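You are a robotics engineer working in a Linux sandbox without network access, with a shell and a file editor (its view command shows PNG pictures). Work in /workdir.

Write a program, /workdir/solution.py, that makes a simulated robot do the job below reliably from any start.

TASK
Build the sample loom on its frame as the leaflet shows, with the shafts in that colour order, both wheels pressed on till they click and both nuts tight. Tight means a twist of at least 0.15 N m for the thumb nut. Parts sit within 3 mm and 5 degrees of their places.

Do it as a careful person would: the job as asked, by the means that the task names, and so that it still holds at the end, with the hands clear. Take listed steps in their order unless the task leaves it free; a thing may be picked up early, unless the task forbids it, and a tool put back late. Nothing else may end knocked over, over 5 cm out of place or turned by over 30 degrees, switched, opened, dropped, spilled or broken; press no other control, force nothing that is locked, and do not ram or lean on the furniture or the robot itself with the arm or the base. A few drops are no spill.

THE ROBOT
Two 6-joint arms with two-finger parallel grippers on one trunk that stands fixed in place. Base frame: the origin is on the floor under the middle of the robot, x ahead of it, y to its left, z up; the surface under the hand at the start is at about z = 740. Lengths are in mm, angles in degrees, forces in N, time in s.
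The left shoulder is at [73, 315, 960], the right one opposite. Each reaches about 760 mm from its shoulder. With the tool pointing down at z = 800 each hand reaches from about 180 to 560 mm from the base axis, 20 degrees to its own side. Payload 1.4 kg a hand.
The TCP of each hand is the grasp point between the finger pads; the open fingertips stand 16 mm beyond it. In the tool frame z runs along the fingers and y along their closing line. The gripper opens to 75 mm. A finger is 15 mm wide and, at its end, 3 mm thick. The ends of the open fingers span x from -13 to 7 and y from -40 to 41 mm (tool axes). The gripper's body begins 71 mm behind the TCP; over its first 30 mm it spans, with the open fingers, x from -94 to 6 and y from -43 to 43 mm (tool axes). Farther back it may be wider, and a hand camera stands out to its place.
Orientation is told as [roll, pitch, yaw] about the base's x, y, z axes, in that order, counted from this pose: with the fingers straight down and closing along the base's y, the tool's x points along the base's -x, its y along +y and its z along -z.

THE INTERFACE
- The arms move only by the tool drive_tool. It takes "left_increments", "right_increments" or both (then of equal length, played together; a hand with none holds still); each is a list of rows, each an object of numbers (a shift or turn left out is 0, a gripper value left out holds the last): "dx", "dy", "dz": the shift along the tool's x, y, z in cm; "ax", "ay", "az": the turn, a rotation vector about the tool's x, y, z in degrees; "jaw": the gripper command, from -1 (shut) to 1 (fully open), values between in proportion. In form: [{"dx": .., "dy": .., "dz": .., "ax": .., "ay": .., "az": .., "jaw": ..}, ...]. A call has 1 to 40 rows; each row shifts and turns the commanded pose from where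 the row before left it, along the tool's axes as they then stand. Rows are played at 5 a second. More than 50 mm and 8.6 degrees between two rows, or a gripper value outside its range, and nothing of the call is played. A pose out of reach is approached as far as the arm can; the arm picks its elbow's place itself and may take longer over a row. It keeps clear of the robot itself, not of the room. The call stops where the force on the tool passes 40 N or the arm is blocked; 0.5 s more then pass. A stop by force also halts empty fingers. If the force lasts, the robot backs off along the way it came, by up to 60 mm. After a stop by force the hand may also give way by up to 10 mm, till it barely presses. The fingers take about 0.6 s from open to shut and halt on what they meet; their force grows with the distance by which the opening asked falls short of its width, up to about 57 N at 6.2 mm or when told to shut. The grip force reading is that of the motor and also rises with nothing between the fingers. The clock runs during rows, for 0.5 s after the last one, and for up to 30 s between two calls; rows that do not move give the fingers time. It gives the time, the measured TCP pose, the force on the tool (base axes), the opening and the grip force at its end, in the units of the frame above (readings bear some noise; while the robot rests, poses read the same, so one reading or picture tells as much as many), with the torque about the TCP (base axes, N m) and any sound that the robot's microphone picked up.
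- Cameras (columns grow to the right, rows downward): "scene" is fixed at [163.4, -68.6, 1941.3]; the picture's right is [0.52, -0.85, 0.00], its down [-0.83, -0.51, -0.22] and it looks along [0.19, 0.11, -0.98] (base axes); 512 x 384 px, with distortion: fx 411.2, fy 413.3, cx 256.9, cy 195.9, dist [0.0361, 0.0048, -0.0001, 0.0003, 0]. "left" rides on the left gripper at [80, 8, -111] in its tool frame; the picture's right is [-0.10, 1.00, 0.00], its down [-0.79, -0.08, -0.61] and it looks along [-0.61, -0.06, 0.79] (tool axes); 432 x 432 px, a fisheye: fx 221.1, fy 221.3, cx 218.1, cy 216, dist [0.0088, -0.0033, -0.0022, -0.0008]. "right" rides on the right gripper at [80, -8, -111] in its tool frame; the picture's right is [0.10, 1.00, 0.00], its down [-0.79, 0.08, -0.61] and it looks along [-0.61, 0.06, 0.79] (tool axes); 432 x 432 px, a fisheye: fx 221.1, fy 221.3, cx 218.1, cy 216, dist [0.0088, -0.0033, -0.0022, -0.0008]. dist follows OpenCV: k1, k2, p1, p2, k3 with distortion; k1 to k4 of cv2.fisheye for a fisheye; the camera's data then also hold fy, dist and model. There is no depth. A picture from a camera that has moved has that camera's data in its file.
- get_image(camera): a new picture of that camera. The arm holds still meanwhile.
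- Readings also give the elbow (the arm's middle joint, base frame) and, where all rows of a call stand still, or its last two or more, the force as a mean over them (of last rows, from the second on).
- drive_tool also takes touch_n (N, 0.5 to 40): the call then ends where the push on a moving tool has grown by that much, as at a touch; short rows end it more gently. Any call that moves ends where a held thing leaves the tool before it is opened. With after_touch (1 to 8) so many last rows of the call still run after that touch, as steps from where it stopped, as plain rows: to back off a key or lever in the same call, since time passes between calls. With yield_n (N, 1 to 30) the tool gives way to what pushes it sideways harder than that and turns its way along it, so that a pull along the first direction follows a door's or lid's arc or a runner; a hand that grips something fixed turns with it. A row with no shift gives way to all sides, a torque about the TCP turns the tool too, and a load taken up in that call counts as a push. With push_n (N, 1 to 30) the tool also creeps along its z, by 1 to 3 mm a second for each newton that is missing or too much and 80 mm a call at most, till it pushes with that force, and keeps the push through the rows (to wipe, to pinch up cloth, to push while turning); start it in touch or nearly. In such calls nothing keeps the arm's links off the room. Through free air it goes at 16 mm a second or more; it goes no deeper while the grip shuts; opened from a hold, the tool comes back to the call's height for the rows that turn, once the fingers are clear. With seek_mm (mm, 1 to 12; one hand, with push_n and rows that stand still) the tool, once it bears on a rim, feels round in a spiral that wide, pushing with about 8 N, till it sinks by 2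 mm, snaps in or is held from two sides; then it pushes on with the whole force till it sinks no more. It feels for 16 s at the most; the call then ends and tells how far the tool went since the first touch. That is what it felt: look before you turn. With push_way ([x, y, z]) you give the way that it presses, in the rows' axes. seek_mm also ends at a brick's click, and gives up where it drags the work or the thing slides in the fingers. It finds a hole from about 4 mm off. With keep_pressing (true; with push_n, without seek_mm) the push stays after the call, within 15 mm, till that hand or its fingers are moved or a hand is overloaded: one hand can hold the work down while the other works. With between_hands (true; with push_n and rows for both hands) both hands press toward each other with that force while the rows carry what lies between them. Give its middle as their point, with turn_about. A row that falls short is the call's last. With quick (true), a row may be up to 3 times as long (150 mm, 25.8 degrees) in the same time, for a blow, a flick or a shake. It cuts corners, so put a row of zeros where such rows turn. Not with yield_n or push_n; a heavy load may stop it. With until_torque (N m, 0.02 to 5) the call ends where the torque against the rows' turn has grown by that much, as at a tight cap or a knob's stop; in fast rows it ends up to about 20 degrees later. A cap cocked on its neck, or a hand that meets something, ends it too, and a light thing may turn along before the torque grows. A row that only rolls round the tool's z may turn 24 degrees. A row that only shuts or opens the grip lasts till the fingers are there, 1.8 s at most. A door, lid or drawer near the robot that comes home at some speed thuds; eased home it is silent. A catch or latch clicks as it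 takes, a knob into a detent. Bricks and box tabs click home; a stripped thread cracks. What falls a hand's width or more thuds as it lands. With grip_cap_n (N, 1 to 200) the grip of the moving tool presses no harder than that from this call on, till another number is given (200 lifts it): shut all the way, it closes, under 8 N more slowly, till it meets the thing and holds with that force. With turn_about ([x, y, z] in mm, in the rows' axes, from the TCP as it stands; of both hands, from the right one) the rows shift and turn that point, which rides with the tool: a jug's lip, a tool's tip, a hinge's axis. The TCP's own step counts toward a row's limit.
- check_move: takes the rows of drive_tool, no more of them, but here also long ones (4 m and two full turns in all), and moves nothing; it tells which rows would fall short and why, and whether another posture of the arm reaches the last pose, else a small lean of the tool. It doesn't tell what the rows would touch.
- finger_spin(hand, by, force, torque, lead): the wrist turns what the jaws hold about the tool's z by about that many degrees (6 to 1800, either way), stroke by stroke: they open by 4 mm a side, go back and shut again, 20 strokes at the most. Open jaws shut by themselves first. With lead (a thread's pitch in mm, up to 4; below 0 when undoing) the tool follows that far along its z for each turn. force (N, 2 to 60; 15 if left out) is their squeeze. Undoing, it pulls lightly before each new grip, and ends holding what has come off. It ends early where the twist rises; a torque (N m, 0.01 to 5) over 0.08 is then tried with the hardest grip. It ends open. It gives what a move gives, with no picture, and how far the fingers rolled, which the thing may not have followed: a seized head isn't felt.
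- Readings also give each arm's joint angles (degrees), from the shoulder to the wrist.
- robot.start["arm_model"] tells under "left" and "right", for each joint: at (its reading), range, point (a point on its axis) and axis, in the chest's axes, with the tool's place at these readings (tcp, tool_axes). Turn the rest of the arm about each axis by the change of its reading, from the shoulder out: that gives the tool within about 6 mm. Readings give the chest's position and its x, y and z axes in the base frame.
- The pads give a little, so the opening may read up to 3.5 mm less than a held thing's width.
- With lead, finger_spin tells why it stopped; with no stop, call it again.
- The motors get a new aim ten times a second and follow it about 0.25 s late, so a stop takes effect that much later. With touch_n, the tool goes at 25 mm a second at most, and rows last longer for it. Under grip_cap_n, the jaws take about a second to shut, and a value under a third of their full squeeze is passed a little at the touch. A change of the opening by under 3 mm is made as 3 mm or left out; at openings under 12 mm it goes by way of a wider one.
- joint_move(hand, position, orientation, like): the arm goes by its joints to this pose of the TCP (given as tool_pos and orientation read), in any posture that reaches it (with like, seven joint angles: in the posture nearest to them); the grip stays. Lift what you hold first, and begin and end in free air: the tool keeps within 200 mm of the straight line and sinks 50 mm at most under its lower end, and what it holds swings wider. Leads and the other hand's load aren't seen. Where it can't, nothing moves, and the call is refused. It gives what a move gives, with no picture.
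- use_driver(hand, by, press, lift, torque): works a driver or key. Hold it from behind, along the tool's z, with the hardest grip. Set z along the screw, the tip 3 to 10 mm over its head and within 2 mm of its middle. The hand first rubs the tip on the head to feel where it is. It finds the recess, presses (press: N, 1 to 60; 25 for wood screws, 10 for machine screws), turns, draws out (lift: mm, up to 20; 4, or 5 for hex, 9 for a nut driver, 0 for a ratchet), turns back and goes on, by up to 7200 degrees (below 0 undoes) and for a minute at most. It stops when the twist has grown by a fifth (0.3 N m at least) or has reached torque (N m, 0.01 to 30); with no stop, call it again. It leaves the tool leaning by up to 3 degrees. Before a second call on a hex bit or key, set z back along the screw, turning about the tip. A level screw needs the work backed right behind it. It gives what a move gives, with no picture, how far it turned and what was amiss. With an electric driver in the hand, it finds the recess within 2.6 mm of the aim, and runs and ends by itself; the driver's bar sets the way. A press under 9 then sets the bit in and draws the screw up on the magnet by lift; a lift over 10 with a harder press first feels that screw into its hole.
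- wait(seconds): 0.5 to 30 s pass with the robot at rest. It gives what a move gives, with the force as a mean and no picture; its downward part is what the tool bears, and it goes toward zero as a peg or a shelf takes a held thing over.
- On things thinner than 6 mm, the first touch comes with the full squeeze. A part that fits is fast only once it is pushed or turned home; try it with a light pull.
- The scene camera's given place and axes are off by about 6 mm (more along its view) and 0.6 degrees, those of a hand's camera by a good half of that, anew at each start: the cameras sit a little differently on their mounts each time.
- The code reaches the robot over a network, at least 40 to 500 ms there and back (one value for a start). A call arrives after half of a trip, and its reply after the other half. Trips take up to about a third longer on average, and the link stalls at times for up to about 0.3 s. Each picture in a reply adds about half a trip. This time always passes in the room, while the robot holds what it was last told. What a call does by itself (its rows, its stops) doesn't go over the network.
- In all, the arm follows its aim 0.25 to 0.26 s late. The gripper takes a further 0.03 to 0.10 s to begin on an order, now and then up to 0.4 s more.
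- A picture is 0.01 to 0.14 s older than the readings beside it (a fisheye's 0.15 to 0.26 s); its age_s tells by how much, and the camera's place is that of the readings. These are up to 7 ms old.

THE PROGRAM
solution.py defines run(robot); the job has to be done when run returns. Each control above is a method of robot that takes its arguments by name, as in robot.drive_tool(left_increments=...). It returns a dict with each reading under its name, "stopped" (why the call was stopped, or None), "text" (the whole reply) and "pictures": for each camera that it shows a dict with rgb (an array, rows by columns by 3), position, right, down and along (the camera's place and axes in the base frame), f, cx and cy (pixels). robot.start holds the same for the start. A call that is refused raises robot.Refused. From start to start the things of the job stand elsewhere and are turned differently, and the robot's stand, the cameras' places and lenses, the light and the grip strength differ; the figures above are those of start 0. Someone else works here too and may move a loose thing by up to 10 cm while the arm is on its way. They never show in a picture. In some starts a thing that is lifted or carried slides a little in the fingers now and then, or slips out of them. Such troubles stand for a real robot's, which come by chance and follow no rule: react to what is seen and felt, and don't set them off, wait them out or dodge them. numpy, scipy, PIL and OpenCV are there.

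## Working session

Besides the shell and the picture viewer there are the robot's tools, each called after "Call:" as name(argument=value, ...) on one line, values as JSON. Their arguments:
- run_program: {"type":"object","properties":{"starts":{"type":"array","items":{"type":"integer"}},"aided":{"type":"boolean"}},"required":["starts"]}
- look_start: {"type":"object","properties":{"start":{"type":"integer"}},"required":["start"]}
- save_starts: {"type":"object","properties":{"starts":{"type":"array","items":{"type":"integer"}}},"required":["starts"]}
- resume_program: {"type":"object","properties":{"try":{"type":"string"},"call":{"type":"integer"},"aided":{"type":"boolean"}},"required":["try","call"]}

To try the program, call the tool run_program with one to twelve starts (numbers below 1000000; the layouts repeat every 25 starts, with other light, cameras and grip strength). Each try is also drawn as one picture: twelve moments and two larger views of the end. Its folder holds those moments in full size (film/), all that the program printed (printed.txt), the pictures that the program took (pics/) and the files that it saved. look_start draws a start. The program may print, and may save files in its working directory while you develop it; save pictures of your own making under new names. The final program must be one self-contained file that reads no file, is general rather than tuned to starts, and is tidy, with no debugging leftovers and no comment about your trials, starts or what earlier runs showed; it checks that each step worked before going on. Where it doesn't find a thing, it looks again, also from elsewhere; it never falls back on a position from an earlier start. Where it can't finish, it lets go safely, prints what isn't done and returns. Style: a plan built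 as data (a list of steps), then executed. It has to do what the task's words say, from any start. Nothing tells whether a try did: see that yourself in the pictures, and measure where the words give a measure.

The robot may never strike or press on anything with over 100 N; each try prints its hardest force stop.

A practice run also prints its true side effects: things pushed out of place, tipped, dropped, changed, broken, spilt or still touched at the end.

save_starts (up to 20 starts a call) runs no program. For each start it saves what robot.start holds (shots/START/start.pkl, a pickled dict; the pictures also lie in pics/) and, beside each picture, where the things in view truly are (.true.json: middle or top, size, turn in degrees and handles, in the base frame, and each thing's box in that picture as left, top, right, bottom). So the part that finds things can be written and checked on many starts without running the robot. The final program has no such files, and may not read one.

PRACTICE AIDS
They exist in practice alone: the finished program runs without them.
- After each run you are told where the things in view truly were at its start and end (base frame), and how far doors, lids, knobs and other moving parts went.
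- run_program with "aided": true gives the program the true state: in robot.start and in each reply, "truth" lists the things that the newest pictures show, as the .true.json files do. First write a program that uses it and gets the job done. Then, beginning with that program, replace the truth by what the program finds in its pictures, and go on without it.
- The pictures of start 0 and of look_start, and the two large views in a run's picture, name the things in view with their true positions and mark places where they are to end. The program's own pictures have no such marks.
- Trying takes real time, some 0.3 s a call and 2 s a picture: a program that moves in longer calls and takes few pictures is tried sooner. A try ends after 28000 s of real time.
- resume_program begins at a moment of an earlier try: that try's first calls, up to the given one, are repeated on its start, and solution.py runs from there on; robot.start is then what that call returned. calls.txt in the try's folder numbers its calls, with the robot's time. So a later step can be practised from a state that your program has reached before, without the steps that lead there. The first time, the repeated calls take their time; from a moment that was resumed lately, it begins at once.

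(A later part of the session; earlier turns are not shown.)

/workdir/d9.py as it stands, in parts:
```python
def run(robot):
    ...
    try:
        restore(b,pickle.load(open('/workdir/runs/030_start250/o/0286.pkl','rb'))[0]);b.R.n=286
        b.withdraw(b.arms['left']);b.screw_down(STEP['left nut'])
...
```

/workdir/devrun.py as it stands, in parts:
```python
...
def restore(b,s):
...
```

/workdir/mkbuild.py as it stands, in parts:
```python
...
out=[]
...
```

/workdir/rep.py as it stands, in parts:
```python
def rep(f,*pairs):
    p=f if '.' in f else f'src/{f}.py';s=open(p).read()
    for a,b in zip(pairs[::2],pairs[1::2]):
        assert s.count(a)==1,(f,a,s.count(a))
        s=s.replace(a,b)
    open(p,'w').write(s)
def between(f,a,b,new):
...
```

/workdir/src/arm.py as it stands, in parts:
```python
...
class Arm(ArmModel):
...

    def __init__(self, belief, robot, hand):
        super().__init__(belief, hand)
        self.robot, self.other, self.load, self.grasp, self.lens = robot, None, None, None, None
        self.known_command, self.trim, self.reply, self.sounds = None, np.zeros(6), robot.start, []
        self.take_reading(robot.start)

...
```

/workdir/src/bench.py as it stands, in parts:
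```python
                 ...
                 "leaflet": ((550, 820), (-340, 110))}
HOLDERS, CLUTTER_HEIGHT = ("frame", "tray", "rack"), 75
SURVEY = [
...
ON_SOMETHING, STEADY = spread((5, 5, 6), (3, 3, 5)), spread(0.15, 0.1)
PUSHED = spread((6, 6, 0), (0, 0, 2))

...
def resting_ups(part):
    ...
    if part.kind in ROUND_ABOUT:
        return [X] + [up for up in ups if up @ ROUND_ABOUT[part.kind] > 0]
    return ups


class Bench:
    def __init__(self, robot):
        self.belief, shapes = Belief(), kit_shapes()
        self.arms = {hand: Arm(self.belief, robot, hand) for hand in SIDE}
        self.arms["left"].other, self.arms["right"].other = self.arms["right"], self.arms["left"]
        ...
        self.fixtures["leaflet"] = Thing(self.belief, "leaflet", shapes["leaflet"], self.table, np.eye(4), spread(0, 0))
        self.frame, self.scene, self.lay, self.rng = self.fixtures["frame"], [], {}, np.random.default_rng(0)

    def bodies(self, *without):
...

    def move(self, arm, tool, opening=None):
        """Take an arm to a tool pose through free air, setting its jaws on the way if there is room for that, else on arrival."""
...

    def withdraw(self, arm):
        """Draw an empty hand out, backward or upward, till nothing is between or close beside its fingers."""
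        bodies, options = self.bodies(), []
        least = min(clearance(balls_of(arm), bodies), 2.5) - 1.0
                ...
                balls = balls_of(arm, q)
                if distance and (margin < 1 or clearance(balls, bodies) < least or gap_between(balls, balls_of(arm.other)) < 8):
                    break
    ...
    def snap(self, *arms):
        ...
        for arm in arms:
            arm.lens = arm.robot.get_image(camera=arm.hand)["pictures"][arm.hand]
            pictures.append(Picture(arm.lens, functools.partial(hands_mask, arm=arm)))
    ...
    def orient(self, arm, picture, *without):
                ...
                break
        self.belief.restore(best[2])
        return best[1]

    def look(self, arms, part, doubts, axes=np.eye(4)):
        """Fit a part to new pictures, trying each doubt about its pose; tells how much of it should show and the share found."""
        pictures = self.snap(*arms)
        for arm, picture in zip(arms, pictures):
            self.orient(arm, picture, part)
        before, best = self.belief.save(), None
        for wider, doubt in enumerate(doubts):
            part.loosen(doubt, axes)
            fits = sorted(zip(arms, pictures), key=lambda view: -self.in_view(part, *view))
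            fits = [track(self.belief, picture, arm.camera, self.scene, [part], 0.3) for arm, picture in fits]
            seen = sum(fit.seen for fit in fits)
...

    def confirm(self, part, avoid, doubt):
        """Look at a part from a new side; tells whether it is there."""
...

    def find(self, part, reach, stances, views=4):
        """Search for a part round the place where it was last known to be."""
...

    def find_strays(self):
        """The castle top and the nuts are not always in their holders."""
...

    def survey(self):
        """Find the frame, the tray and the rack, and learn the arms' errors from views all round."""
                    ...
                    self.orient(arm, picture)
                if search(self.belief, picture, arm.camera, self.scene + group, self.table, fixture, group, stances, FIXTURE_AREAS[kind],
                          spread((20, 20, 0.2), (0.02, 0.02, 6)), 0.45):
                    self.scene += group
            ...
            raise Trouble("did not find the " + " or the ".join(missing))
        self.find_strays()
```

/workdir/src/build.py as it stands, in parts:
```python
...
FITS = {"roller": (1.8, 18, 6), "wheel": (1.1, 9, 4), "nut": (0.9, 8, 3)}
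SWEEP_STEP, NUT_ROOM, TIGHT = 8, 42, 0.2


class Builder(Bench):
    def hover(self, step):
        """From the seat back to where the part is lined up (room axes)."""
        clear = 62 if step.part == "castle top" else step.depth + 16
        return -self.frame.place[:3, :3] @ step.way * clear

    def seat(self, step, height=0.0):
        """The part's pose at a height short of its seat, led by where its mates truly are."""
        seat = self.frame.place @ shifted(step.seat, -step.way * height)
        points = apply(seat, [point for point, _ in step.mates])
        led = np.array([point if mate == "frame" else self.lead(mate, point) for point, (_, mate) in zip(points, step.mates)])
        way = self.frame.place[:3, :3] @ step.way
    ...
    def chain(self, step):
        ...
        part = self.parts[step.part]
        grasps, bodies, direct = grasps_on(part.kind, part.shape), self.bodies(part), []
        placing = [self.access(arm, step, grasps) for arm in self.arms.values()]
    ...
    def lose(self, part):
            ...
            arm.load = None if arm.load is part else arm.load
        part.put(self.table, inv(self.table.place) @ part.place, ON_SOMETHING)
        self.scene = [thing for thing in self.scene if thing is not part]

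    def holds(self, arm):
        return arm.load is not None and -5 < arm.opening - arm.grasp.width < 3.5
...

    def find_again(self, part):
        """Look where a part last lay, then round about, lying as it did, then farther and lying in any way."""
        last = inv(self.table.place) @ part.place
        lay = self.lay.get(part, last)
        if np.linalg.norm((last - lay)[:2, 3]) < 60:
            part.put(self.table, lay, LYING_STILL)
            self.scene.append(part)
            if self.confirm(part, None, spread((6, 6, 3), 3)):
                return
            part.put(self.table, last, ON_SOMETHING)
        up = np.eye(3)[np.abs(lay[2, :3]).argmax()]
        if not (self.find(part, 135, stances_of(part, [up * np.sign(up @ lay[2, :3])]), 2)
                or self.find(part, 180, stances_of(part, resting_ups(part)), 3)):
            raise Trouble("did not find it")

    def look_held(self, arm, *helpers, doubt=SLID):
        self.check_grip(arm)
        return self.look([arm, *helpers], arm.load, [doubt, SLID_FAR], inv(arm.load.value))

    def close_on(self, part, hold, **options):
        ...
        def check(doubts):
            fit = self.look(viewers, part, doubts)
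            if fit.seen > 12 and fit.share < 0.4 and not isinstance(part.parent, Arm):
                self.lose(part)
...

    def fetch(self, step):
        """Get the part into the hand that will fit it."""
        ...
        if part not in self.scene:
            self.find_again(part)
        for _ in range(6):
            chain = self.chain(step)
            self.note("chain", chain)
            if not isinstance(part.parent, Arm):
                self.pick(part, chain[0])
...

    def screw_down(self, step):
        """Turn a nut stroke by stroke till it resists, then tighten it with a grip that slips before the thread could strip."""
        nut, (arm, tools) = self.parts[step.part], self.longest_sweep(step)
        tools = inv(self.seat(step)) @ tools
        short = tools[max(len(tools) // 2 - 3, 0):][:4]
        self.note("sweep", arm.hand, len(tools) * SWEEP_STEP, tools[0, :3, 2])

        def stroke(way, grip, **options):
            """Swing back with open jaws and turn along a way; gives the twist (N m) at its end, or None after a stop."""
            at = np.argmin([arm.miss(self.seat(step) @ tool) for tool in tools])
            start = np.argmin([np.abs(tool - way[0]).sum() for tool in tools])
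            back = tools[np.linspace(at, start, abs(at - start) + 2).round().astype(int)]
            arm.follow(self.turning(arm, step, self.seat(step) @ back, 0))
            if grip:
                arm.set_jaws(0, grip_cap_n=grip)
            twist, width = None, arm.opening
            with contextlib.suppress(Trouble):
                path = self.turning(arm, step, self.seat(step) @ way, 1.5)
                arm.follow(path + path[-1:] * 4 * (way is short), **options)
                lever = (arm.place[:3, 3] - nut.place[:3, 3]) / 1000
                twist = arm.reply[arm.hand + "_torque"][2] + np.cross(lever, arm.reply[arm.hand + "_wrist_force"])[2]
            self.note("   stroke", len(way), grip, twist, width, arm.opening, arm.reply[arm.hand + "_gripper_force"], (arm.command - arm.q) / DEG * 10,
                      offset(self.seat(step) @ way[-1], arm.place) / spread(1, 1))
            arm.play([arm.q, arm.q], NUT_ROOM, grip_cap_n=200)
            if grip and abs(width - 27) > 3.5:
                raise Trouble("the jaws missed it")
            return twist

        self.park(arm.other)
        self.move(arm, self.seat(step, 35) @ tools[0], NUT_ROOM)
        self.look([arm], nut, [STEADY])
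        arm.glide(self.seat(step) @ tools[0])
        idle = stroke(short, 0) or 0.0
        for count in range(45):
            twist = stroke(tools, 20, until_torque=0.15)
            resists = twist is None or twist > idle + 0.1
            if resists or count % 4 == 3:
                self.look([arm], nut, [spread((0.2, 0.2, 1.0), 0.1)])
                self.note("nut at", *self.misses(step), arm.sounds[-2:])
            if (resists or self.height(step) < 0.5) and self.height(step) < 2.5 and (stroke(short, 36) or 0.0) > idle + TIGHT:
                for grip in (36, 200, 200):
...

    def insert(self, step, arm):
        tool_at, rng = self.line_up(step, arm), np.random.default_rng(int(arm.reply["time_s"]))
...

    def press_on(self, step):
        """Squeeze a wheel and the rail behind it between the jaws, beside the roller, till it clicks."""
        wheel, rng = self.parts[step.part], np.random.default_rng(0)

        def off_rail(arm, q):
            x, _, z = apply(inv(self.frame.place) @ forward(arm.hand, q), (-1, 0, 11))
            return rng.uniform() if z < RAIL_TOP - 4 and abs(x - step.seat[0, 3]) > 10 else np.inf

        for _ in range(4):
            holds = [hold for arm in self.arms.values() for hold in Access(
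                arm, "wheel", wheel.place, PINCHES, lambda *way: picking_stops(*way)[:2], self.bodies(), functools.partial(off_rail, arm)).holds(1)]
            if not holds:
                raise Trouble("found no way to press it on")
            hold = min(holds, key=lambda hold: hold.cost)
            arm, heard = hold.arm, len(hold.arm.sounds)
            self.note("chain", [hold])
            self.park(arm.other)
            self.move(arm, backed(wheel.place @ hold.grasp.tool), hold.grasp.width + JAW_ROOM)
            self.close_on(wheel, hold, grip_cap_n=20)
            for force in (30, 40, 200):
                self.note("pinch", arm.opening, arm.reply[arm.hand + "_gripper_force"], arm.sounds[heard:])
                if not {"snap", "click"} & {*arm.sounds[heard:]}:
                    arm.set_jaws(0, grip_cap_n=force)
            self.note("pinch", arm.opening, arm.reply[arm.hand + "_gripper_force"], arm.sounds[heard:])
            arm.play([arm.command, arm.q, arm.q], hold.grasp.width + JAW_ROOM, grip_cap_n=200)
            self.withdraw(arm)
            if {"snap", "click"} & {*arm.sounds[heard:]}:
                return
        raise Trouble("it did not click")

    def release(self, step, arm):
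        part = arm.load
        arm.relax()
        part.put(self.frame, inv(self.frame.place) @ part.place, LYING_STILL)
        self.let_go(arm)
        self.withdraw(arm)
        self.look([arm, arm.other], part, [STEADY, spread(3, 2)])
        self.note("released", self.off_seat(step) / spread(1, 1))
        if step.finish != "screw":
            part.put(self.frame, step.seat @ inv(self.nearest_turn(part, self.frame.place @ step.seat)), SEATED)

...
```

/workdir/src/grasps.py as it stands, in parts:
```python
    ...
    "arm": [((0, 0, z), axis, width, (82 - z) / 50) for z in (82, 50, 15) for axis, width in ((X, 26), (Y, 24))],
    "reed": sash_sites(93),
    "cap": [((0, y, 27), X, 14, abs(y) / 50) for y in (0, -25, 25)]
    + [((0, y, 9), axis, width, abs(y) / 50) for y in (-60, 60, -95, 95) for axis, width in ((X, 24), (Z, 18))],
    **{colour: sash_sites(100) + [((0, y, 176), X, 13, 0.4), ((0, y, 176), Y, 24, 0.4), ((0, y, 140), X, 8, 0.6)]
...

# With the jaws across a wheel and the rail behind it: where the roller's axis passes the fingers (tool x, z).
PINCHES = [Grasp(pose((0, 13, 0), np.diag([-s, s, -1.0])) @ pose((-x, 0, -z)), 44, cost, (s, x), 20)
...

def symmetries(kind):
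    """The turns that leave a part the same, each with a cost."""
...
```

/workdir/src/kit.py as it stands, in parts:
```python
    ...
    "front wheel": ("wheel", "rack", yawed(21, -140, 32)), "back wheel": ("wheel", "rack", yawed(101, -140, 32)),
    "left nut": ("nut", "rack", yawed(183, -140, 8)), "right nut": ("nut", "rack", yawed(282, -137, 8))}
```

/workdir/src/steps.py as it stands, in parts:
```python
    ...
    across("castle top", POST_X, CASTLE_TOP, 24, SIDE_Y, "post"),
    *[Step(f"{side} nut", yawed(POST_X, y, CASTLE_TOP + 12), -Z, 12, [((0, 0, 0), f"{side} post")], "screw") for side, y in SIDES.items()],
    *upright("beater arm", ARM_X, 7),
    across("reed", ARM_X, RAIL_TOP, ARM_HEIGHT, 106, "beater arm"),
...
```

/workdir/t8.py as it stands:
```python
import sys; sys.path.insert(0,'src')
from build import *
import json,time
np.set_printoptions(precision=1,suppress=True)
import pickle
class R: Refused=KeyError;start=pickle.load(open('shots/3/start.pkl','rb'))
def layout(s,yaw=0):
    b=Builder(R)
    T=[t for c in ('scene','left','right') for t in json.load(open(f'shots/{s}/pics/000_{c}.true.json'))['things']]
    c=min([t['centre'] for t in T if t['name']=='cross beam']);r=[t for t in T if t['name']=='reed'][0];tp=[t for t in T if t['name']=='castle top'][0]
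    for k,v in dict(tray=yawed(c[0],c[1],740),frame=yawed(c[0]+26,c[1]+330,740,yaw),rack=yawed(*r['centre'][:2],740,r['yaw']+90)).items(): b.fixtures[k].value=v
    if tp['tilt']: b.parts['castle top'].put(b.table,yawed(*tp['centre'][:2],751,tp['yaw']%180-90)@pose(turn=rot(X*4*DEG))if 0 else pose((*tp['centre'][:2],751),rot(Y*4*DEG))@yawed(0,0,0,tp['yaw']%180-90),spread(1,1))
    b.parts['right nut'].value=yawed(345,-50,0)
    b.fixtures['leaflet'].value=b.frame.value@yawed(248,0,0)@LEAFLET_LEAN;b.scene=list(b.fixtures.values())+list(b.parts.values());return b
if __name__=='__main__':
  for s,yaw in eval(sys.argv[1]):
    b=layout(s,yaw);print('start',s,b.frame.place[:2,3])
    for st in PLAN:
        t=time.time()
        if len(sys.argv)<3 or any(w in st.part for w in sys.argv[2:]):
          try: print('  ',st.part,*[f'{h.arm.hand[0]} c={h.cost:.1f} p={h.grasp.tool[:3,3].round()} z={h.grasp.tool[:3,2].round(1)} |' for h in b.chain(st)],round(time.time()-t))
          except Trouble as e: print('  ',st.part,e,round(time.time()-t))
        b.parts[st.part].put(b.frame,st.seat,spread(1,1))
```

```bash
cd /workdir; cat > /tmp/e.py <<'E'
from rep import *
rep('kit','''"left nut": ("nut", "rack", yawed(183, -140, 8)), "right nut": ("nut", "rack", yawed(282, -137, 8))}''','''"right nut": ("nut", "rack", yawed(183, -140, 8)), "left nut": ("nut", "rack", yawed(263, -140, 8))}''')
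rep('steps','''-Z, 12, [((0, 0, 0), f"{side} post")], "screw") for side, y in SIDES.items()],''','''-Z, 12, [((0, 0, 0), f"{side} post")], "screw")
      for side, y in reversed(SIDES.items())],''')
between('grasps','# With the jaws across a wheel','def symmetries','''
def pinches():
    """Jaws across a wheel and the rail behind it. The inner finger is beside the roller; a slant brings the outer one to the hub."""
    found = []
    places = (22.3, 5, 0), (17.3, 27.8, 0.6), (-2, 32.2, 0.3)
    for (x, z, cost), s, (slant, poor) in itertools.product(places, both(1), ((16, 0), (21, 0.5), (10, 1.5))):
        tool = pose((0, 13, 0), np.diag([-s, s, -1.0])) @ pose((-x, 0, -z))
        outward = unit(apply(tool, (min(x, 5.5), 0, min(z, 16))) * (1, 0, 1))
        about = pose(16 * outward + 35 * Y)
        tool = about @ pose(turn=rot(np.cross(Y, outward) * slant * DEG)) @ inv(about) @ tool
        found.append(Grasp(tool, 44 + 0.45 * slant, cost + poor, (s, x, slant), 20))
    return found


''')
rep('grasps','''    "reed": sash_sites(93),
''','''    "reed": sash_sites(93),
    "rack": [((x, y, 27), Y, 20, 0.0) for x in (105, 150) for y in both(90)],
''')
rep('arm','''    def __init__(self, belief, robot, hand):''','''    def __init__(self, belief, robot, hand, sounds):''','robot.start, []','robot.start, sounds',
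'''        self.sounds += re.findall(r"\\w+", " ".join(re.findall("heard:(.*)", reply["text"])))
        for arm in (self, self.other):
            arm.reply = reply
            arm.take_reading(reply)
        return reply
''','''        self.sounds += re.findall(r"\\w+", " ".join(re.findall("heard:(.*)", reply["text"])))
        for arm in (self, self.other) if control != "get_image" else ():
            arm.reply = reply
            arm.take_reading(reply)
        return reply
''')
rep('bench','''        self.belief, shapes = Belief(), kit_shapes()
        self.arms = {hand: Arm(self.belief, robot, hand) for hand in SIDE}''','''        self.belief, self.sounds, shapes = Belief(), [], kit_shapes()
        self.arms = {hand: Arm(self.belief, robot, hand, self.sounds) for hand in SIDE}''',
'arm.robot.get_image(camera=arm.hand)["pictures"]','arm.call("get_image", camera=arm.hand)["pictures"]',
'''        self.belief.restore(best[2])
        return best[1]
''','''        self.belief.restore(best[2])
        for thing, fit in best[1].each.items():
            if thing.kind in HOLDERS and fit.seen > 70 and fit.share < 0.25:
                self.find_moved(thing, arm, picture)
        return best[1]

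    def find_moved(self, holder, arm, picture):
        """Search a picture for a holder that does not show where it stood."""
        group = [holder] + [thing for thing in self.scene if thing.parent is holder]
        stances = [yawed(0, 0, 0, a) @ pose((0, 0, TABLE_Z), holder.value[:3, :3]) for a in range(-15, 16, 3)]
        found = search(self.belief, picture, arm.camera, self.scene, self.table, holder, group, stances, holder.value[:2, 3:] + both(135), ON_TABLE, 0.55)
        self.note("moved?", holder.kind, bool(found))
''',
'''PUSHED = spread((6, 6, 0), (0, 0, 2))''','''PUSHED, ON_TABLE = spread((6, 6, 0), (0, 0, 2)), spread((20, 20, 0.2), (0.02, 0.02, 6))
STRAY_AREA = {"top": (0, 0, 0), "nut": (80, 80, 0)}''',
'''FIXTURE_AREAS[kind],
                          spread((20, 20, 0.2), (0.02, 0.02, 6)), 0.45):''','''FIXTURE_AREAS[kind], ON_TABLE, 0.45):''',
'''        return [X] + [up for up in ups if up @ ROUND_ABOUT[part.kind] > 0]''','''        return [X, Y] if part.kind != "nut" else [Z, -Z, unit(X + Z), X]''')
between('bench','    def find_strays(','    def survey(','')
rep('bench','''        self.find_strays()
''','''        with contextlib.suppress(Trouble):
            self.find_again(self.parts["castle top"])
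''','''STRAY_AREA = {"top": (0, 0, 0), "nut": (80, 80, 0)}
''','')
between('build','    def find_again(','    def look_held(','')
rep('bench','    def survey(','''    def find_again(self, part):
        """Look where a part last lay, then round about, lying as it did, then farther and lying in any way."""
        last = inv(self.table.place) @ part.place
        lay = self.lay.get(part, last)
        if np.linalg.norm((last - lay)[:2, 3]) < 60:
            if part in self.lay:
                part.put(self.table, lay, LYING_STILL)
            self.scene.append(part)
            if self.confirm(part, None, spread((6, 6, 3), 3)):
                return
            part.put(self.table, shifted(last, BEHIND_RACK * (part.kind == "nut" and part not in self.lay)), ON_SOMETHING)
        up = np.eye(3)[np.abs(lay[2, :3]).argmax()]
        if not (self.find(part, 135, stances_of(part, [up * np.sign(up @ lay[2, :3])]), 3)
                or self.find(part, 225, stances_of(part, resting_ups(part)), 4)):
            raise Trouble("did not find it")

    def survey(''','HOLDERS, CLUTTER_HEIGHT = ("frame", "tray", "rack"), 75','HOLDERS, CLUTTER_HEIGHT, BEHIND_RACK = ("frame", "tray", "rack"), 75, np.array([85, 85, 0])',
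'        self.frame, self.scene, self.lay, self.rng = self.fixtures["frame"], [], {}, np.random.default_rng(0)\n',
'        self.frame, self.scene, self.lay, self.rng = self.fixtures["frame"], [], {}, np.random.default_rng(0)\n')
rep('build','''class Builder(Bench):
''','''class Builder(Bench):
    def __init__(self, robot):
        super().__init__(robot)
        self.placed, self.done, self.scatter, self.rack_pulled = set(), set(), 0.0, False

    def varied(self, grasps):
        """The grasps with their costs shaken up, the more so the more attempts at a step have failed."""
        extra = {grasp.family: self.scatter * self.rng.uniform() for grasp in grasps}
        return [grasp._replace(cost=grasp.cost + extra[grasp.family]) for grasp in grasps]

''','grasps, bodies, direct = grasps_on(part.kind, part.shape), self.bodies(part), []','grasps, bodies, direct = self.varied(grasps_on(part.kind, part.shape)), self.bodies(part), []',
'''        part.put(self.table, inv(self.table.place) @ part.place, ON_SOMETHING)
        self.scene = [thing for thing in self.scene if thing is not part]
''','''        part.put(self.table, inv(self.table.place) @ part.place, ON_SOMETHING)
        self.scene = [thing for thing in self.scene if thing is not part]
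        self.placed.discard(part)
''','''        self.check_grip(arm)
        return self.look([arm, *helpers], arm.load, [doubt, SLID_FAR], inv(arm.load.value))
''','''        """Look at what a hand holds; if it is not seen as expected, try whether it has swung round between the pads."""
        self.check_grip(arm)
        part = arm.load
        fit = self.look([arm, *helpers], part, [doubt, SLID_FAR], inv(part.value))
        if fit.seen > 25 and fit.share < 0.4:
            picture, = self.snap(arm)
            held, before = part.value, self.belief.save()
            best = fit.share + 0.2, before
            for angle in range(-90, 91, 12):
                about = pose((-2, 0, 6))
                part.put(arm, about @ pose(turn=rot(Y * angle * DEG)) @ inv(about) @ held, np.zeros(6))
                part.loosen(SLID_FAR, inv(part.value))
                swung = track(self.belief, picture, arm.camera, self.scene, [part])
                best = max(best, (swung.share * swung.seen / (swung.seen + 5), self.belief.save()), key=lambda option: option[0])
                self.belief.restore(before)
            self.belief.restore(best[1])
            self.note("swung?", best[0], offset(held, part.value) / spread(1, 1))
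''','''fit.share < 0.4 and not isinstance(part.parent, Arm):''','''fit.share < 0.4 and not isinstance(part.parent, Arm) and part.kind not in HOLDERS:''',
'''            self.find_again(part)
        for _ in range(6):
''','''            self.find_again(part)
        if not isinstance(part.parent, Arm) and part.parent is not self.fixtures["rack"] and part.kind == "nut":
            self.make_way(part)
        for _ in range(6):
''','''    def fetch(self, step):''','''    def make_way(self, part):
        """Draw the rack a little toward the robot if it, or what stands in it, hinders taking a part."""
        rack = self.fixtures["rack"]

        def best_hold(thing, stops):
            grasps = grasps_on(thing.kind, thing.shape)
            holds = [hold for arm in self.arms.values() for hold in Access(arm, thing.kind, thing.place, grasps, stops, self.bodies(part)).holds(3)]
            return min(holds, key=lambda hold: hold.cost, default=Hold(np.inf, None, None))

        cost, stood = best_hold(part, picking_stops).cost, rack.value
        if self.rack_pulled or cost < 9:
            return
        rack.value = shifted(stood, RACK_PULL)
        worth_it = best_hold(part, picking_stops).cost < min(cost - 3, 30) and clearance(
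            as_balls(apply(rack.place, rack.shape.skin)), [(STAND, np.eye(4)), (self.frame.shape, self.frame.place)]) > 8
        rack.value = stood
        hold = best_hold(rack, lambda tool, back: picking_stops(tool, back)[:2] + [(shifted(tool, RACK_PULL), JAW_ROOM)])
        if worth_it and hold.arm:
            arm = hold.arm
            self.park(arm.other)
            self.move(arm, backed(rack.place @ hold.grasp.tool), hold.grasp.width + JAW_ROOM)
            self.close_on(rack, hold)
            start, self.rack_pulled = arm.place, True
            for lead in (1.0, 1.3, 1.6):
                if (start - arm.place)[0, 3] < -RACK_PULL[0] - 9:
                    arm.glide(shifted(start, RACK_PULL * lead), 3.0)
            arm.relax()
            rack.value = shifted(rack.value, (arm.place - start)[:3, 3] * (1, 1, 0))
            arm.play([arm.q, arm.q], hold.grasp.width + JAW_ROOM)
            self.look([arm], rack, [PUSHED, ON_TABLE])
            self.withdraw(arm)
            self.note("pulled", offset(stood, rack.value) / spread(1, 1))

    def set_down(self, arm):
        """Lay what a hand holds on a free spot of the table."""
        part, bodies = arm.load, self.bodies()
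        stances, grasp = stances_of(part, resting_ups(part)), arm.grasp._replace(tool=inv(part.value))
        self.park(arm.other)
        for height, _ in itertools.product((-4, 10, 35), range(1500)):
            spot = self.rng.uniform((200, -700), (540, 650))
            place = self.table.place @ shifted(stances[self.rng.integers(len(stances))], (*spot, height))
            if arm.solve(place @ grasp.tool)[1] > 4 and clearance(as_balls(apply(place, part.shape.skin)), bodies[:-2] + bodies[-1:]) > 20:
                access = Access(arm, "frame", place, [grasp], picking_stops, bodies)
                if access.holds(0):
                    self.move(arm, shifted(place @ grasp.tool, Z * LIFT))
                    arm.glide(place @ grasp.tool, 3.0)
                    self.lay[part] = inv(self.table.place) @ shifted(place, -Z * (height + 6))
                    self.lose(part)
                    self.let_go(arm)
                    return self.withdraw(arm)
        raise Trouble("found no place to lay it down")

    def fetch(self, step):''','''SWEEP_STEP, NUT_ROOM, TIGHT = 8, 42, 0.2
''','''SWEEP_STEP, NUT_ROOM, TIGHT = 8, 42, 0.2
RACK_PULL = np.array([-34.0, 0, 0])
''')
between('build','    def screw_down(','    def insert(','''    def screw_down(self, step):
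        """Turn a nut stroke by stroke with a light grip till it resists, then tighten it with a firm one; both slip before harm is done."""
        nut, (arm, tools) = self.parts[step.part], self.longest_sweep(step)
        tools, whole = inv(self.seat(step)) @ tools, np.arange(len(tools))
        short = whole[max(len(tools) // 2 - 3, 0):][:4]
        self.note("sweep", arm.hand, len(tools) * SWEEP_STEP, tools[0, :3, 2])

        def stroke(way, grip):
            """Swing back with open jaws, shut them and turn along a way; gives the twist (N m) at its end."""
            at = np.argmin([arm.miss(self.seat(step) @ tool) for tool in tools])
            back = np.linspace(at, way[0], abs(at - way[0]) + 2).round().astype(int)
            arm.follow(self.turning(arm, step, self.seat(step) @ tools[back], 0))
            if grip:
                arm.set_jaws(0, grip_cap_n=grip)
            try:
                if grip and abs(arm.opening - 27) > 3.5:
                    raise Trouble("the jaws missed it")
                path = self.turning(arm, step, self.seat(step) @ tools[way], 1.5)
                arm.follow(path + path[-1:] * 4 * (way is short))
                lever = (arm.place[:3, 3] - nut.place[:3, 3]) / 1000
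                twist = arm.reply[arm.hand + "_torque"][2] + np.cross(lever, arm.reply[arm.hand + "_wrist_force"])[2]
                self.note("   stroke", len(way), grip, twist, arm.opening, arm.reply[arm.hand + "_gripper_force"], (arm.command - arm.q) / DEG * 10)
                return twist
            finally:
                arm.play([arm.q, arm.q], NUT_ROOM, grip_cap_n=200)

        def still_there():
            fit = self.look([arm], nut, [spread((0.2, 0.2, 1.5), 0.1), spread(2, 1)])
            self.note("nut at", *self.misses(step))
            if fit.seen > 12 and fit.share < 0.35:
                self.lose(nut)
                raise Trouble("it is not on its stud")

        self.park(arm.other)
        self.move(arm, self.seat(step, 35) @ tools[0], NUT_ROOM)
        still_there()
        arm.glide(self.seat(step) @ tools[0])
        idle, firm = stroke(short, 0), 46
        for count in range(45):
            resists = stroke(whole, 20) > idle + 0.1
            if resists or count % 4 == 3:
                still_there()
            if self.height(step) < (2.8 if resists else 1.3):
                twist = stroke(short, firm) - idle
                if twist > TIGHT:
                    nut.put(self.frame, step.seat, SEATED)
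                    return self.withdraw(arm)
                firm = 200 if twist > TIGHT / 2 else firm
        raise Trouble("it did not get tight")

''')
between('build','    def press_on(',None,'''    def press_on(self, step):
        """Squeeze a wheel and the rail behind it between the jaws till it clicks."""
        wheel = self.parts[step.part]

        def clicked():
            return "snap" in self.sounds or "click" in self.sounds

        def off_rail(arm, q):
            x, _, z = apply(inv(self.frame.place) @ forward(arm.hand, q), (-1, 0, 11))
            return 0.0 if z < RAIL_TOP - 4 and abs(x - step.seat[0, 3]) > 10 else 2.5 if z < RAIL_TOP + 2 else np.inf

        if not clicked():
            holds = [hold for arm in self.arms.values() for hold in Access(
                arm, "wheel", wheel.place, self.varied(pinches()), lambda *way: picking_stops(*way)[:2], self.bodies(),
                functools.partial(off_rail, arm), 0.8).holds(1)]
            if not holds:
                raise Trouble("found no way to press it on")
            _, arm, grasp = hold = min(holds, key=lambda hold: hold.cost)
            self.note("chain", [hold])
            self.park(arm.other)
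            self.move(arm, backed(wheel.place @ grasp.tool), grasp.width + JAW_ROOM)
            self.close_on(wheel, hold, grip_cap_n=20)
            for force in (30, 40, 200):
                self.note("pinch", arm.opening, arm.reply[arm.hand + "_gripper_force"])
                if not clicked():
                    arm.set_jaws(0, grip_cap_n=force)
            arm.play([arm.command, arm.q, arm.q], grasp.width + JAW_ROOM, grip_cap_n=200)
            self.withdraw(arm)
        if not clicked():
            raise Trouble("it did not click")

    def check_seat(self, step, viewers, slack):
        """Look whether a part sits no more than slack short of its seat; a doubtful view is followed by better ones."""
        part = self.parts[step.part]
        for again in (True, True, False):
            fit = self.look(viewers, part, [spread(0.5, 0.3), spread(3, 2)])
            aside, heights = self.misses(step)
            self.note("seated?", aside, heights, fit.seen, fit.share)
            if fit.seen > 12 and fit.share > 0.45 and heights.max() < slack and np.abs(aside).max() < 3:
                return
            if again:
                viewers = [self.see(part)]
        if fit.share < 0.35:
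            self.lose(part)
        self.placed.discard(part)
        raise Trouble("it does not sit in its place")

    def put_in_place(self, step):
        arm = self.fetch(step)
        self.insert(step, arm)
        part = arm.load
        arm.relax()
        part.put(self.frame, inv(self.frame.place) @ part.place, LYING_STILL)
        self.placed.add(part)
        self.let_go(arm)
        self.withdraw(arm)
        self.check_seat(step, [arm, arm.other], 9 if step.finish else 2.6)
        if step.finish != "screw":
            part.put(self.frame, step.seat @ inv(self.nearest_turn(part, self.frame.place @ step.seat)), SEATED)

    def recover(self, step, give_up):
        """After trouble: forget what has left a hand, draw a held part back from its seat, and draw empty hands back."""
        for arm in self.arms.values():
            with contextlib.suppress(Trouble):
                if arm.load is not None and not self.holds(arm):
                    self.lose(arm.load)
                if arm.load is None and clearance(balls_of(arm, None, 0), self.bodies() + self.loads()) < 14:
                    arm.set_jaws(min(arm.opening + 10, 75), grip_cap_n=200)
                    self.withdraw(arm)
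        for arm in self.arms.values():
            with contextlib.suppress(Trouble):
                if arm.load is self.parts[step.part] and np.abs(self.misses(step)[0]).max() < 25 and -9 < self.height(step) < step.depth + 8:
                    arm.relax()
                    arm.glide(shifted(arm.place, -self.frame.place[:3, :3] @ step.way * (step.depth + 12 - self.height(step))), 4.0)
                if arm.load is not None and give_up:
                    self.set_down(arm)

    def carry_out(self, step):
        """Do a step, with several attempts; gives what went wrong at the last one, or None."""
        self.sounds.clear()
        for attempt in range(ATTEMPTS):
            self.scatter = min(0.7 * attempt, 2.0)
            try:
                if self.parts[step.part] not in self.placed:
                    self.put_in_place(step)
                if step.finish:
                    {"press": self.press_on, "screw": self.screw_down}[step.finish](step)
                return None
            except (Trouble, np.linalg.LinAlgError) as trouble:
                self.note("TROUBLE", str(trouble))
                reason = str(trouble)
                self.recover(step, give_up=attempt in (ATTEMPTS // 2, ATTEMPTS - 1))
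        return reason

    def review(self):
        """Look over the loom from several sides; gives the steps whose parts no longer sit in their places."""
        steps, doubtful = [step for step in PLAN if self.parts[step.part] in self.placed], {}
        points = np.array([apply(self.parts[step.part].place, self.parts[step.part].shape.bounds.mean(0)) for step in steps])
        weights = np.ones(len(steps))
        for _ in range(3):
            arm, shown = self.go_and_see(points, weights)
            weights *= 1 - 0.9 * shown
            picture, = self.snap(arm)
            for thing, fit in self.orient(arm, picture).each.items():
                if fit.seen > 15:
                    doubtful[thing] = doubtful.get(thing, True) and fit.share < 0.45
        amiss = []
        for step in steps:
            if doubtful.get(self.parts[step.part], True):
                try:
                    self.check_seat(step, [self.see(self.parts[step.part])], 3.0)
                except Trouble:
                    amiss.append(step)
        return amiss

    def stand_clear(self):
        for arm in [*self.arms.values()] * 2:
            with contextlib.suppress(Trouble):
                if arm.load is None:
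                    self.park(arm)
''')
rep('build','RACK_PULL = np','ATTEMPTS = 8\nRACK_PULL = np','self.placed, self.done, self.scatter, self.rack_pulled = set(), set(), 0.0, False','self.placed, self.scatter, self.rack_pulled = set(), 0.0, False')
between('bench','    def confirm(','    def find(','''    def see(self, part, avoid=None):
        """Move an arm to where its camera shows a part well, and give that arm."""
        points = apply(part.place, part.shape.skin[::len(part.shape.skin) // 30 + 1])
        return self.go_and_see(points, np.ones(len(points)), avoid)[0]

    def confirm(self, part, avoid, doubt):
        """Look at a part from a new side; tells whether it is there."""
        return self.look([self.see(part, avoid)], part, [STEADY, doubt]).share > 0.55

''')
rep('bench','''    def move(self, arm, tool, opening=None):''','''    def loads(self):
        return [(arm.load.shape, arm.load.place) for arm in self.arms.values() if arm.load is not None]

    def move(self, arm, tool, opening=None):''','bodies, options = self.bodies(), []','bodies, options = self.bodies() + self.loads(), []',
'gap_between(balls, balls_of(arm.other)) < 8','gap_between(balls, arm_balls(arm.other.hand, arm.other.joints, arm.other.opening)) < 6')
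open('src/main.py','w').write('''from build import *


def run(robot):
    builder, undone = Builder(robot), {step.part: "not begun" for step in PLAN}

    def work_through(steps):
        for step in steps:
            if all(mate == "frame" or builder.parts[mate] in builder.placed for _, mate in step.mates):
                undone[step.part] = builder.carry_out(step)

    try:
        builder.survey()
        work_through(PLAN)
        amiss = builder.review()
        work_through([step for step in PLAN if undone[step.part] or step in amiss])
    except Trouble as trouble:
        print("Stopped:", trouble)
    builder.stand_clear()
    for part, reason in undone.items():
        if reason:
            print(f"Not done: {part} ({reason})")
    if not any(undone.values()):
        print("The loom is built.")
''')
E
PYTHONPATH=. python3 /tmp/e.py; cat mkbuild.py; grep -n "def release\|def fit" src/build.py
cat > /tmp/a.py <<'E'
import sys; sys.path.insert(0,'/workdir')
from t8 import *
seen=set()
for s in range(25):
    b=layout(s,(-2,0,2)[s%3]);k=tuple(b.frame.place[:2,3].round(-1))
    if k in seen: continue
    seen.add(k);out=[]
    for st in PLAN[:4]: b.parts[st.part].put(b.frame,st.seat,spread(1,1))
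    for step in PLAN[2:4]:
        def off_rail(arm, q):
            x, _, z = apply(inv(b.frame.place) @ forward(arm.hand, q), (-1, 0, 11))
            return 0.0 if z < RAIL_TOP - 4 and abs(x - step.seat[0, 3]) > 10 else 2.5 if z < RAIL_TOP + 2 else np.inf
        H=sorted([h for a in b.arms.values() for h in Access(a,'wheel',b.parts[step.part].place,pinches(),lambda *w:picking_stops(*w)[:2],b.bodies(),functools.partial(off_rail,a),0.8).holds(1)],key=lambda h:h.cost)
        out.append(f'{len(H)}: '+' '.join(f'{h.arm.hand[0]}{h.cost:.1f}{h.grasp.family}'.replace(' ','') for h in H[:2]))
    print(s,*k,*out,sep=' | ')
E
python3 /tmp/a.py
```

```text
import sys,re
out=[]
for i,f in enumerate(sys.argv[1:]):
    s=open(f if '/' in f or f.endswith('.py') else f'src/{f}.py').read()
    s=re.sub(r'^from \w+ import \*\n','',s,flags=re.M)
    out.append(s.strip('\n'))
open('solution.py','w').write('\n\n\n'.join(out)+'\n')
0 | 430.0 | 0.0 | 17: r0.7(1,22.3,16) l0.8(1,22.3,16) | 9: r1.0(1,-2,16) r1.2(1,22.3,16)
1 | 480.0 | -50.0 | 17: r0.7(1,22.3,16) r1.3(1,17.3,16) | 8: r0.9(1,-2,16) r1.2(1,22.3,16)
2 | 480.0 | -100.0 | 12: r0.7(1,22.3,16) r1.3(1,17.3,16) | 8: r0.9(1,-2,16) r1.2(1,22.3,16)
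3 | 430.0 | -120.0 | 9: r0.9(1,22.3,16) r1.2(1,17.3,16) | 9: r1.0(1,-2,16) r1.2(1,22.3,16)
4 | 380.0 | -100.0 | 9: r1.2(1,17.3,16) r1.3(1,22.3,16) | 9: r1.1(1,-2,16) r1.3(1,22.3,16)
5 | 430.0 | -100.0 | 9: r0.9(1,22.3,16) r1.3(1,17.3,16) | 9: r1.0(1,-2,16) r1.2(1,22.3,16)
6 | 430.0 | -50.0 | 15: r0.8(1,22.3,16) r1.2(1,17.3,16) | 9: r1.0(1,-2,16) r1.2(1,22.3,16)
7 | 430.0 | -150.0 | 9: r0.9(1,22.3,16) r1.3(1,17.3,16) | 9: r1.0(1,-2,16) r1.2(1,22.3,16)
10 | 380.0 | 0.0 | 15: r1.2(1,22.3,16) r1.2(1,17.3,16) | 13: r1.0(1,-2,16) r1.2(1,22.3,16)
11 | 480.0 | -150.0 | 9: r0.8(1,22.3,16) r1.3(1,17.3,16) | 8: r0.9(1,-2,16) r1.2(1,22.3,16)
12 | 430.0 | -200.0 | 9: r0.9(1,22.3,16) r1.3(1,17.3,16) | 9: r1.0(1,-2,16) r1.2(1,22.3,16)
13 | 480.0 | -140.0 | 9: r0.8(1,22.3,16) r1.3(1,17.3,16) | 9: r0.9(1,-2,16) r1.2(1,22.3,16)
17 | 480.0 | -110.0 | 11: r0.7(1,22.3,16) r1.3(1,17.3,16) | 9: r0.9(1,-2,16) r1.2(1,22.3,16)
19 | 380.0 | -50.0 | 9: r1.2(1,17.3,16) r1.3(1,22.3,16) | 9: r1.0(1,-2,16) r1.3(1,22.3,16)
24 | 380.0 | -150.0 | 9: r1.2(1,17.3,16) r1.4(1,22.3,16) | 9: r1.1(1,-2,16) r1.3(1,22.3,16)
```

```bash
cd /workdir; ls; wc -l src/*.py; cat mk.sh; cat devrun.py
```

```text
a1.py
a2.py
a3.py
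a4.py
ba.pkl
ba.py
cam.py
d1.py
d2.py
d3.py
d4.py
d5.py
d6.py
d7.py
d8.py
d9.py
dev.py
devrun.py
dims.json
dims2.json
e1.py
e2.py
ec.py
fit.pkl
fitdims.py
lg.sh
mk.sh
mkbuild.py
ortho.py
ov.py
pics
plot.py
pm.py
reach.py
rep.py
runs
sfm.py
sh2.py
sheet.py
shots
solution.py
src
start0
strays.py
t1.py
t10.py
t11.py
t12.py
t13.py
t14.py
t15.py
t2.py
t3.py
t4.py
t5.py
t6.py
t7.py
t8.py
t9.py
v
zoom.py
zoom2.py
   145 src/arm.py
   159 src/belief.py
   309 src/bench.py
   577 src/build.py
    55 src/geo.py
    80 src/grasps.py
    91 src/hand.py
    55 src/kin.py
    96 src/kit.py
    24 src/main.py
   243 src/plan.py
    59 src/search.py
   124 src/shapes.py
    33 src/steps.py
   118 src/track.py
   129 src/vis.py
  2297 total
python3 mkbuild.py geo kin shapes vis kit belief track hand search arm grasps plan bench steps build "$@"
import pickle,os,time,traceback
np.set_printoptions(precision=1,suppress=True,linewidth=200)
class Counted:
    def __init__(self,robot): self.robot=robot;self.n=0;self.start=robot.start;self.Refused=robot.Refused;self.t=0;self.T={}
    def __getattr__(self,k):
        f=getattr(self.robot,k)
        def g(**a):
            self.n+=1;t0=time.time();r=f(**a);T=self.T.setdefault(k,[0,0,0]);T[0]+=1;T[1]+=time.time()-t0;T[2]+=r.get('time_s',self.t)-self.t;self.t=r.get('time_s',self.t)
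            for line in r['text'].split('\n'):
                if any(w in line.lower() for w in ('sound','heard','click','thud','crack','short')): log('   >>',k,line[:200])
            if r.get('stopped'): log('   >> stopped',k,r['stopped'])
            return r
        return g
LOGF=open('log.txt','a',buffering=1) if os.path.basename(os.getcwd())!='workdir' else open('/tmp/log.txt','w')
def log(*a): print(*[np.array2string(x,separator=' ').replace('\n','') if isinstance(x,np.ndarray) else (f'{x:.2f}' if isinstance(x,float) else x) for x in a],file=LOGF)
def state_of(b):
    M=b.belief.members;ix=lambda t:None if t is None else M.index(t)
    return dict(belief=b.belief.save(),parents=[ix(getattr(m,'parent',None)) for m in M],scene=[ix(t) for t in b.scene],
      arms={h:dict({k:getattr(a,k) for k in ('q','play_state','opening','known_command','trim','lens','reply')},load=ix(a.load),grasp=a.grasp and tuple(a.grasp)) for h,a in b.arms.items()})
def restore(b,s):
    M=b.belief.members;n=len(b.belief.cov);b.belief.restore(s['belief']);b.belief.cov=np.pad(b.belief.cov,(0,n-len(b.belief.cov)));b.scene=[M[i] for i in s['scene']]
    for m,p in zip(M,s['parents']):
        if hasattr(m,'parent'): m.parent=None if p is None else M[p]
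    for h,a in b.arms.items():
        d=dict(s['arms'][h]);d['load']=None if d['load'] is None else M[d['load']];d['grasp']=d['grasp'] and Grasp(*d['grasp']);d.setdefault('known_command',d.pop('command',None));a.__dict__.update(d)
def overlay(p,s=2):
    im=cv2.resize(np.ascontiguousarray(p.rgb[:,:,::-1]),None,fx=s,fy=s,interpolation=cv2.INTER_CUBIC)
    m=cv2.resize((p.room>0).astype(np.uint8),None,fx=s,fy=s,interpolation=cv2.INTER_NEAREST)
    cv2.drawContours(im,cv2.findContours(m,cv2.RETR_LIST,cv2.CHAIN_APPROX_NONE)[0],-1,(255,255,0),1)
    for k,(e,w,d) in enumerate(p.fits[:1]+p.fits[1:][-1:]):
        for q,ww in zip(e['pixel']+e['normal']*d[:,None],w):
            x,y=np.round((q+0.5)*s-0.5).astype(int);im[y:y+1+k,x:x+1+k]=((0,255,0) if k else (255,255,0)) if ww>0.4 else (255,0,255)
    return np.ascontiguousarray(im[:int(320*s)][::-1,::-1])
class Dev(Builder):
    def __init__(self,robot):
        self.R=Counted(robot);super().__init__(self.R);self.t0=time.time();os.makedirs('o',exist_ok=True)
    def snap(self,*arms):
        P=super().snap(*arms)
        pickle.dump((state_of(self),[a.hand for a in arms]),open(f'o/{self.R.n:04d}.pkl','wb'))
        return P
    def note(self,tag,*w):
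        head=f'{self.R.n:4d} {self.R.t:5.0f}s {tag}'
        if tag in('look','found','survey'):
            cv2.imwrite(f'o/{self.R.n:04d}.jpg',np.hstack([overlay(p) for p in w[1]]),[cv2.IMWRITE_JPEG_QUALITY,88])
            if tag=='look': log(head,w[0].kind,len(w[1]),'share',float(w[2][0]),'seen',int(w[2][2]),'WIDE'*w[2][3])
            elif tag=='found': log(head,w[0].kind,float(w[1][0].share),w[0].place[:3,3],rotvec(w[0].place[:3,:3])/DEG)
            else: log(head,int(w[0].seen),float(w[0].share))
        elif tag=='chain': log(head,*[f'{h.arm.hand} c={h.cost:.1f} p={h.grasp.tool[:3,3].round()} z={h.grasp.tool[:3,2].round(1)} y={h.grasp.tool[:3,1].round(1)} |' for h in w[0]])
        else: log(head,*w)
    def checkpoint(self,name):
        pickle.dump(state_of(self),open(f'cp_{self.R.n}.pkl','wb'));log(f'=== {name} call {self.R.n} t {self.R.t:.0f} real {time.time()-self.t0:.0f} cpu {time.process_time():.0f}',*[f'{k[:3]} {v[0]}/{v[1]:.0f}/{v[2]:.0f}' for k,v in self.R.T.items()])
    def resume(self,run,call):
        restore(self,pickle.load(open(f'/workdir/runs/{run}/cp_{call}.pkl','rb')));self.R.n=call
STEP={s.part:s for s in PLAN}
def closeups(b,arm,point,toward,n,spreadv=0.6,near=45,seed=0,roomy=14):
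    """camera poses close to a point"""
    rng=np.random.default_rng(seed);bodies=b.bodies();other=balls_of(arm.other);found=[]
    for _ in range(9000):
        t=unit(np.array(toward)+spreadv*rng.normal(size=3));sight=rot(X*rng.uniform(15,42)*DEG)@rot(Y*rng.uniform(-25,25)*DEG)@Z
        turn=Rotation.align_vectors([t,rng.normal(size=3)],[sight,X],[1e6,1])[0].as_matrix();d=rng.uniform(near,near+90)
        tool=pose(point-t*d,turn)@inv(arm.camera.value);q,m=arm.solve(tool)
        if m>5:
            B=balls_of(arm,q)
            if clearance(B,bodies)>roomy and gap_between(B,other)>25:
                dist=cast([(x.shape,x.place) for x in b.scene if x.parent is not arm],pose(point-t*d),t[None])[0][0]
                if dist>d-16: found.append((d,t,tool))
        if len(found)>150: break
    out=[]
    while found and len(out)<n:
        k=min(range(len(found)),key=lambda i:found[i][0]+(40*np.arccos(min(1,found[i][1]@unit(np.array(toward)))) if not out else 120*max(0,0.9-min(np.linalg.norm(found[i][1]-o[1]) for o in out))))
        out.append(found.pop(k))
    return out
def inspect(b,hand,name,point,toward,n,**k):
    arm=b.arms[hand]
    for d,t,tool in closeups(b,arm,point,toward,n,**k):
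        try: b.move(arm,tool)
        except Trouble as e: log(e);continue
        p,=b.snap(arm);f=b.orient(arm,p);b.note('survey',f,[p]);log('   ',name,float(d),t)
```

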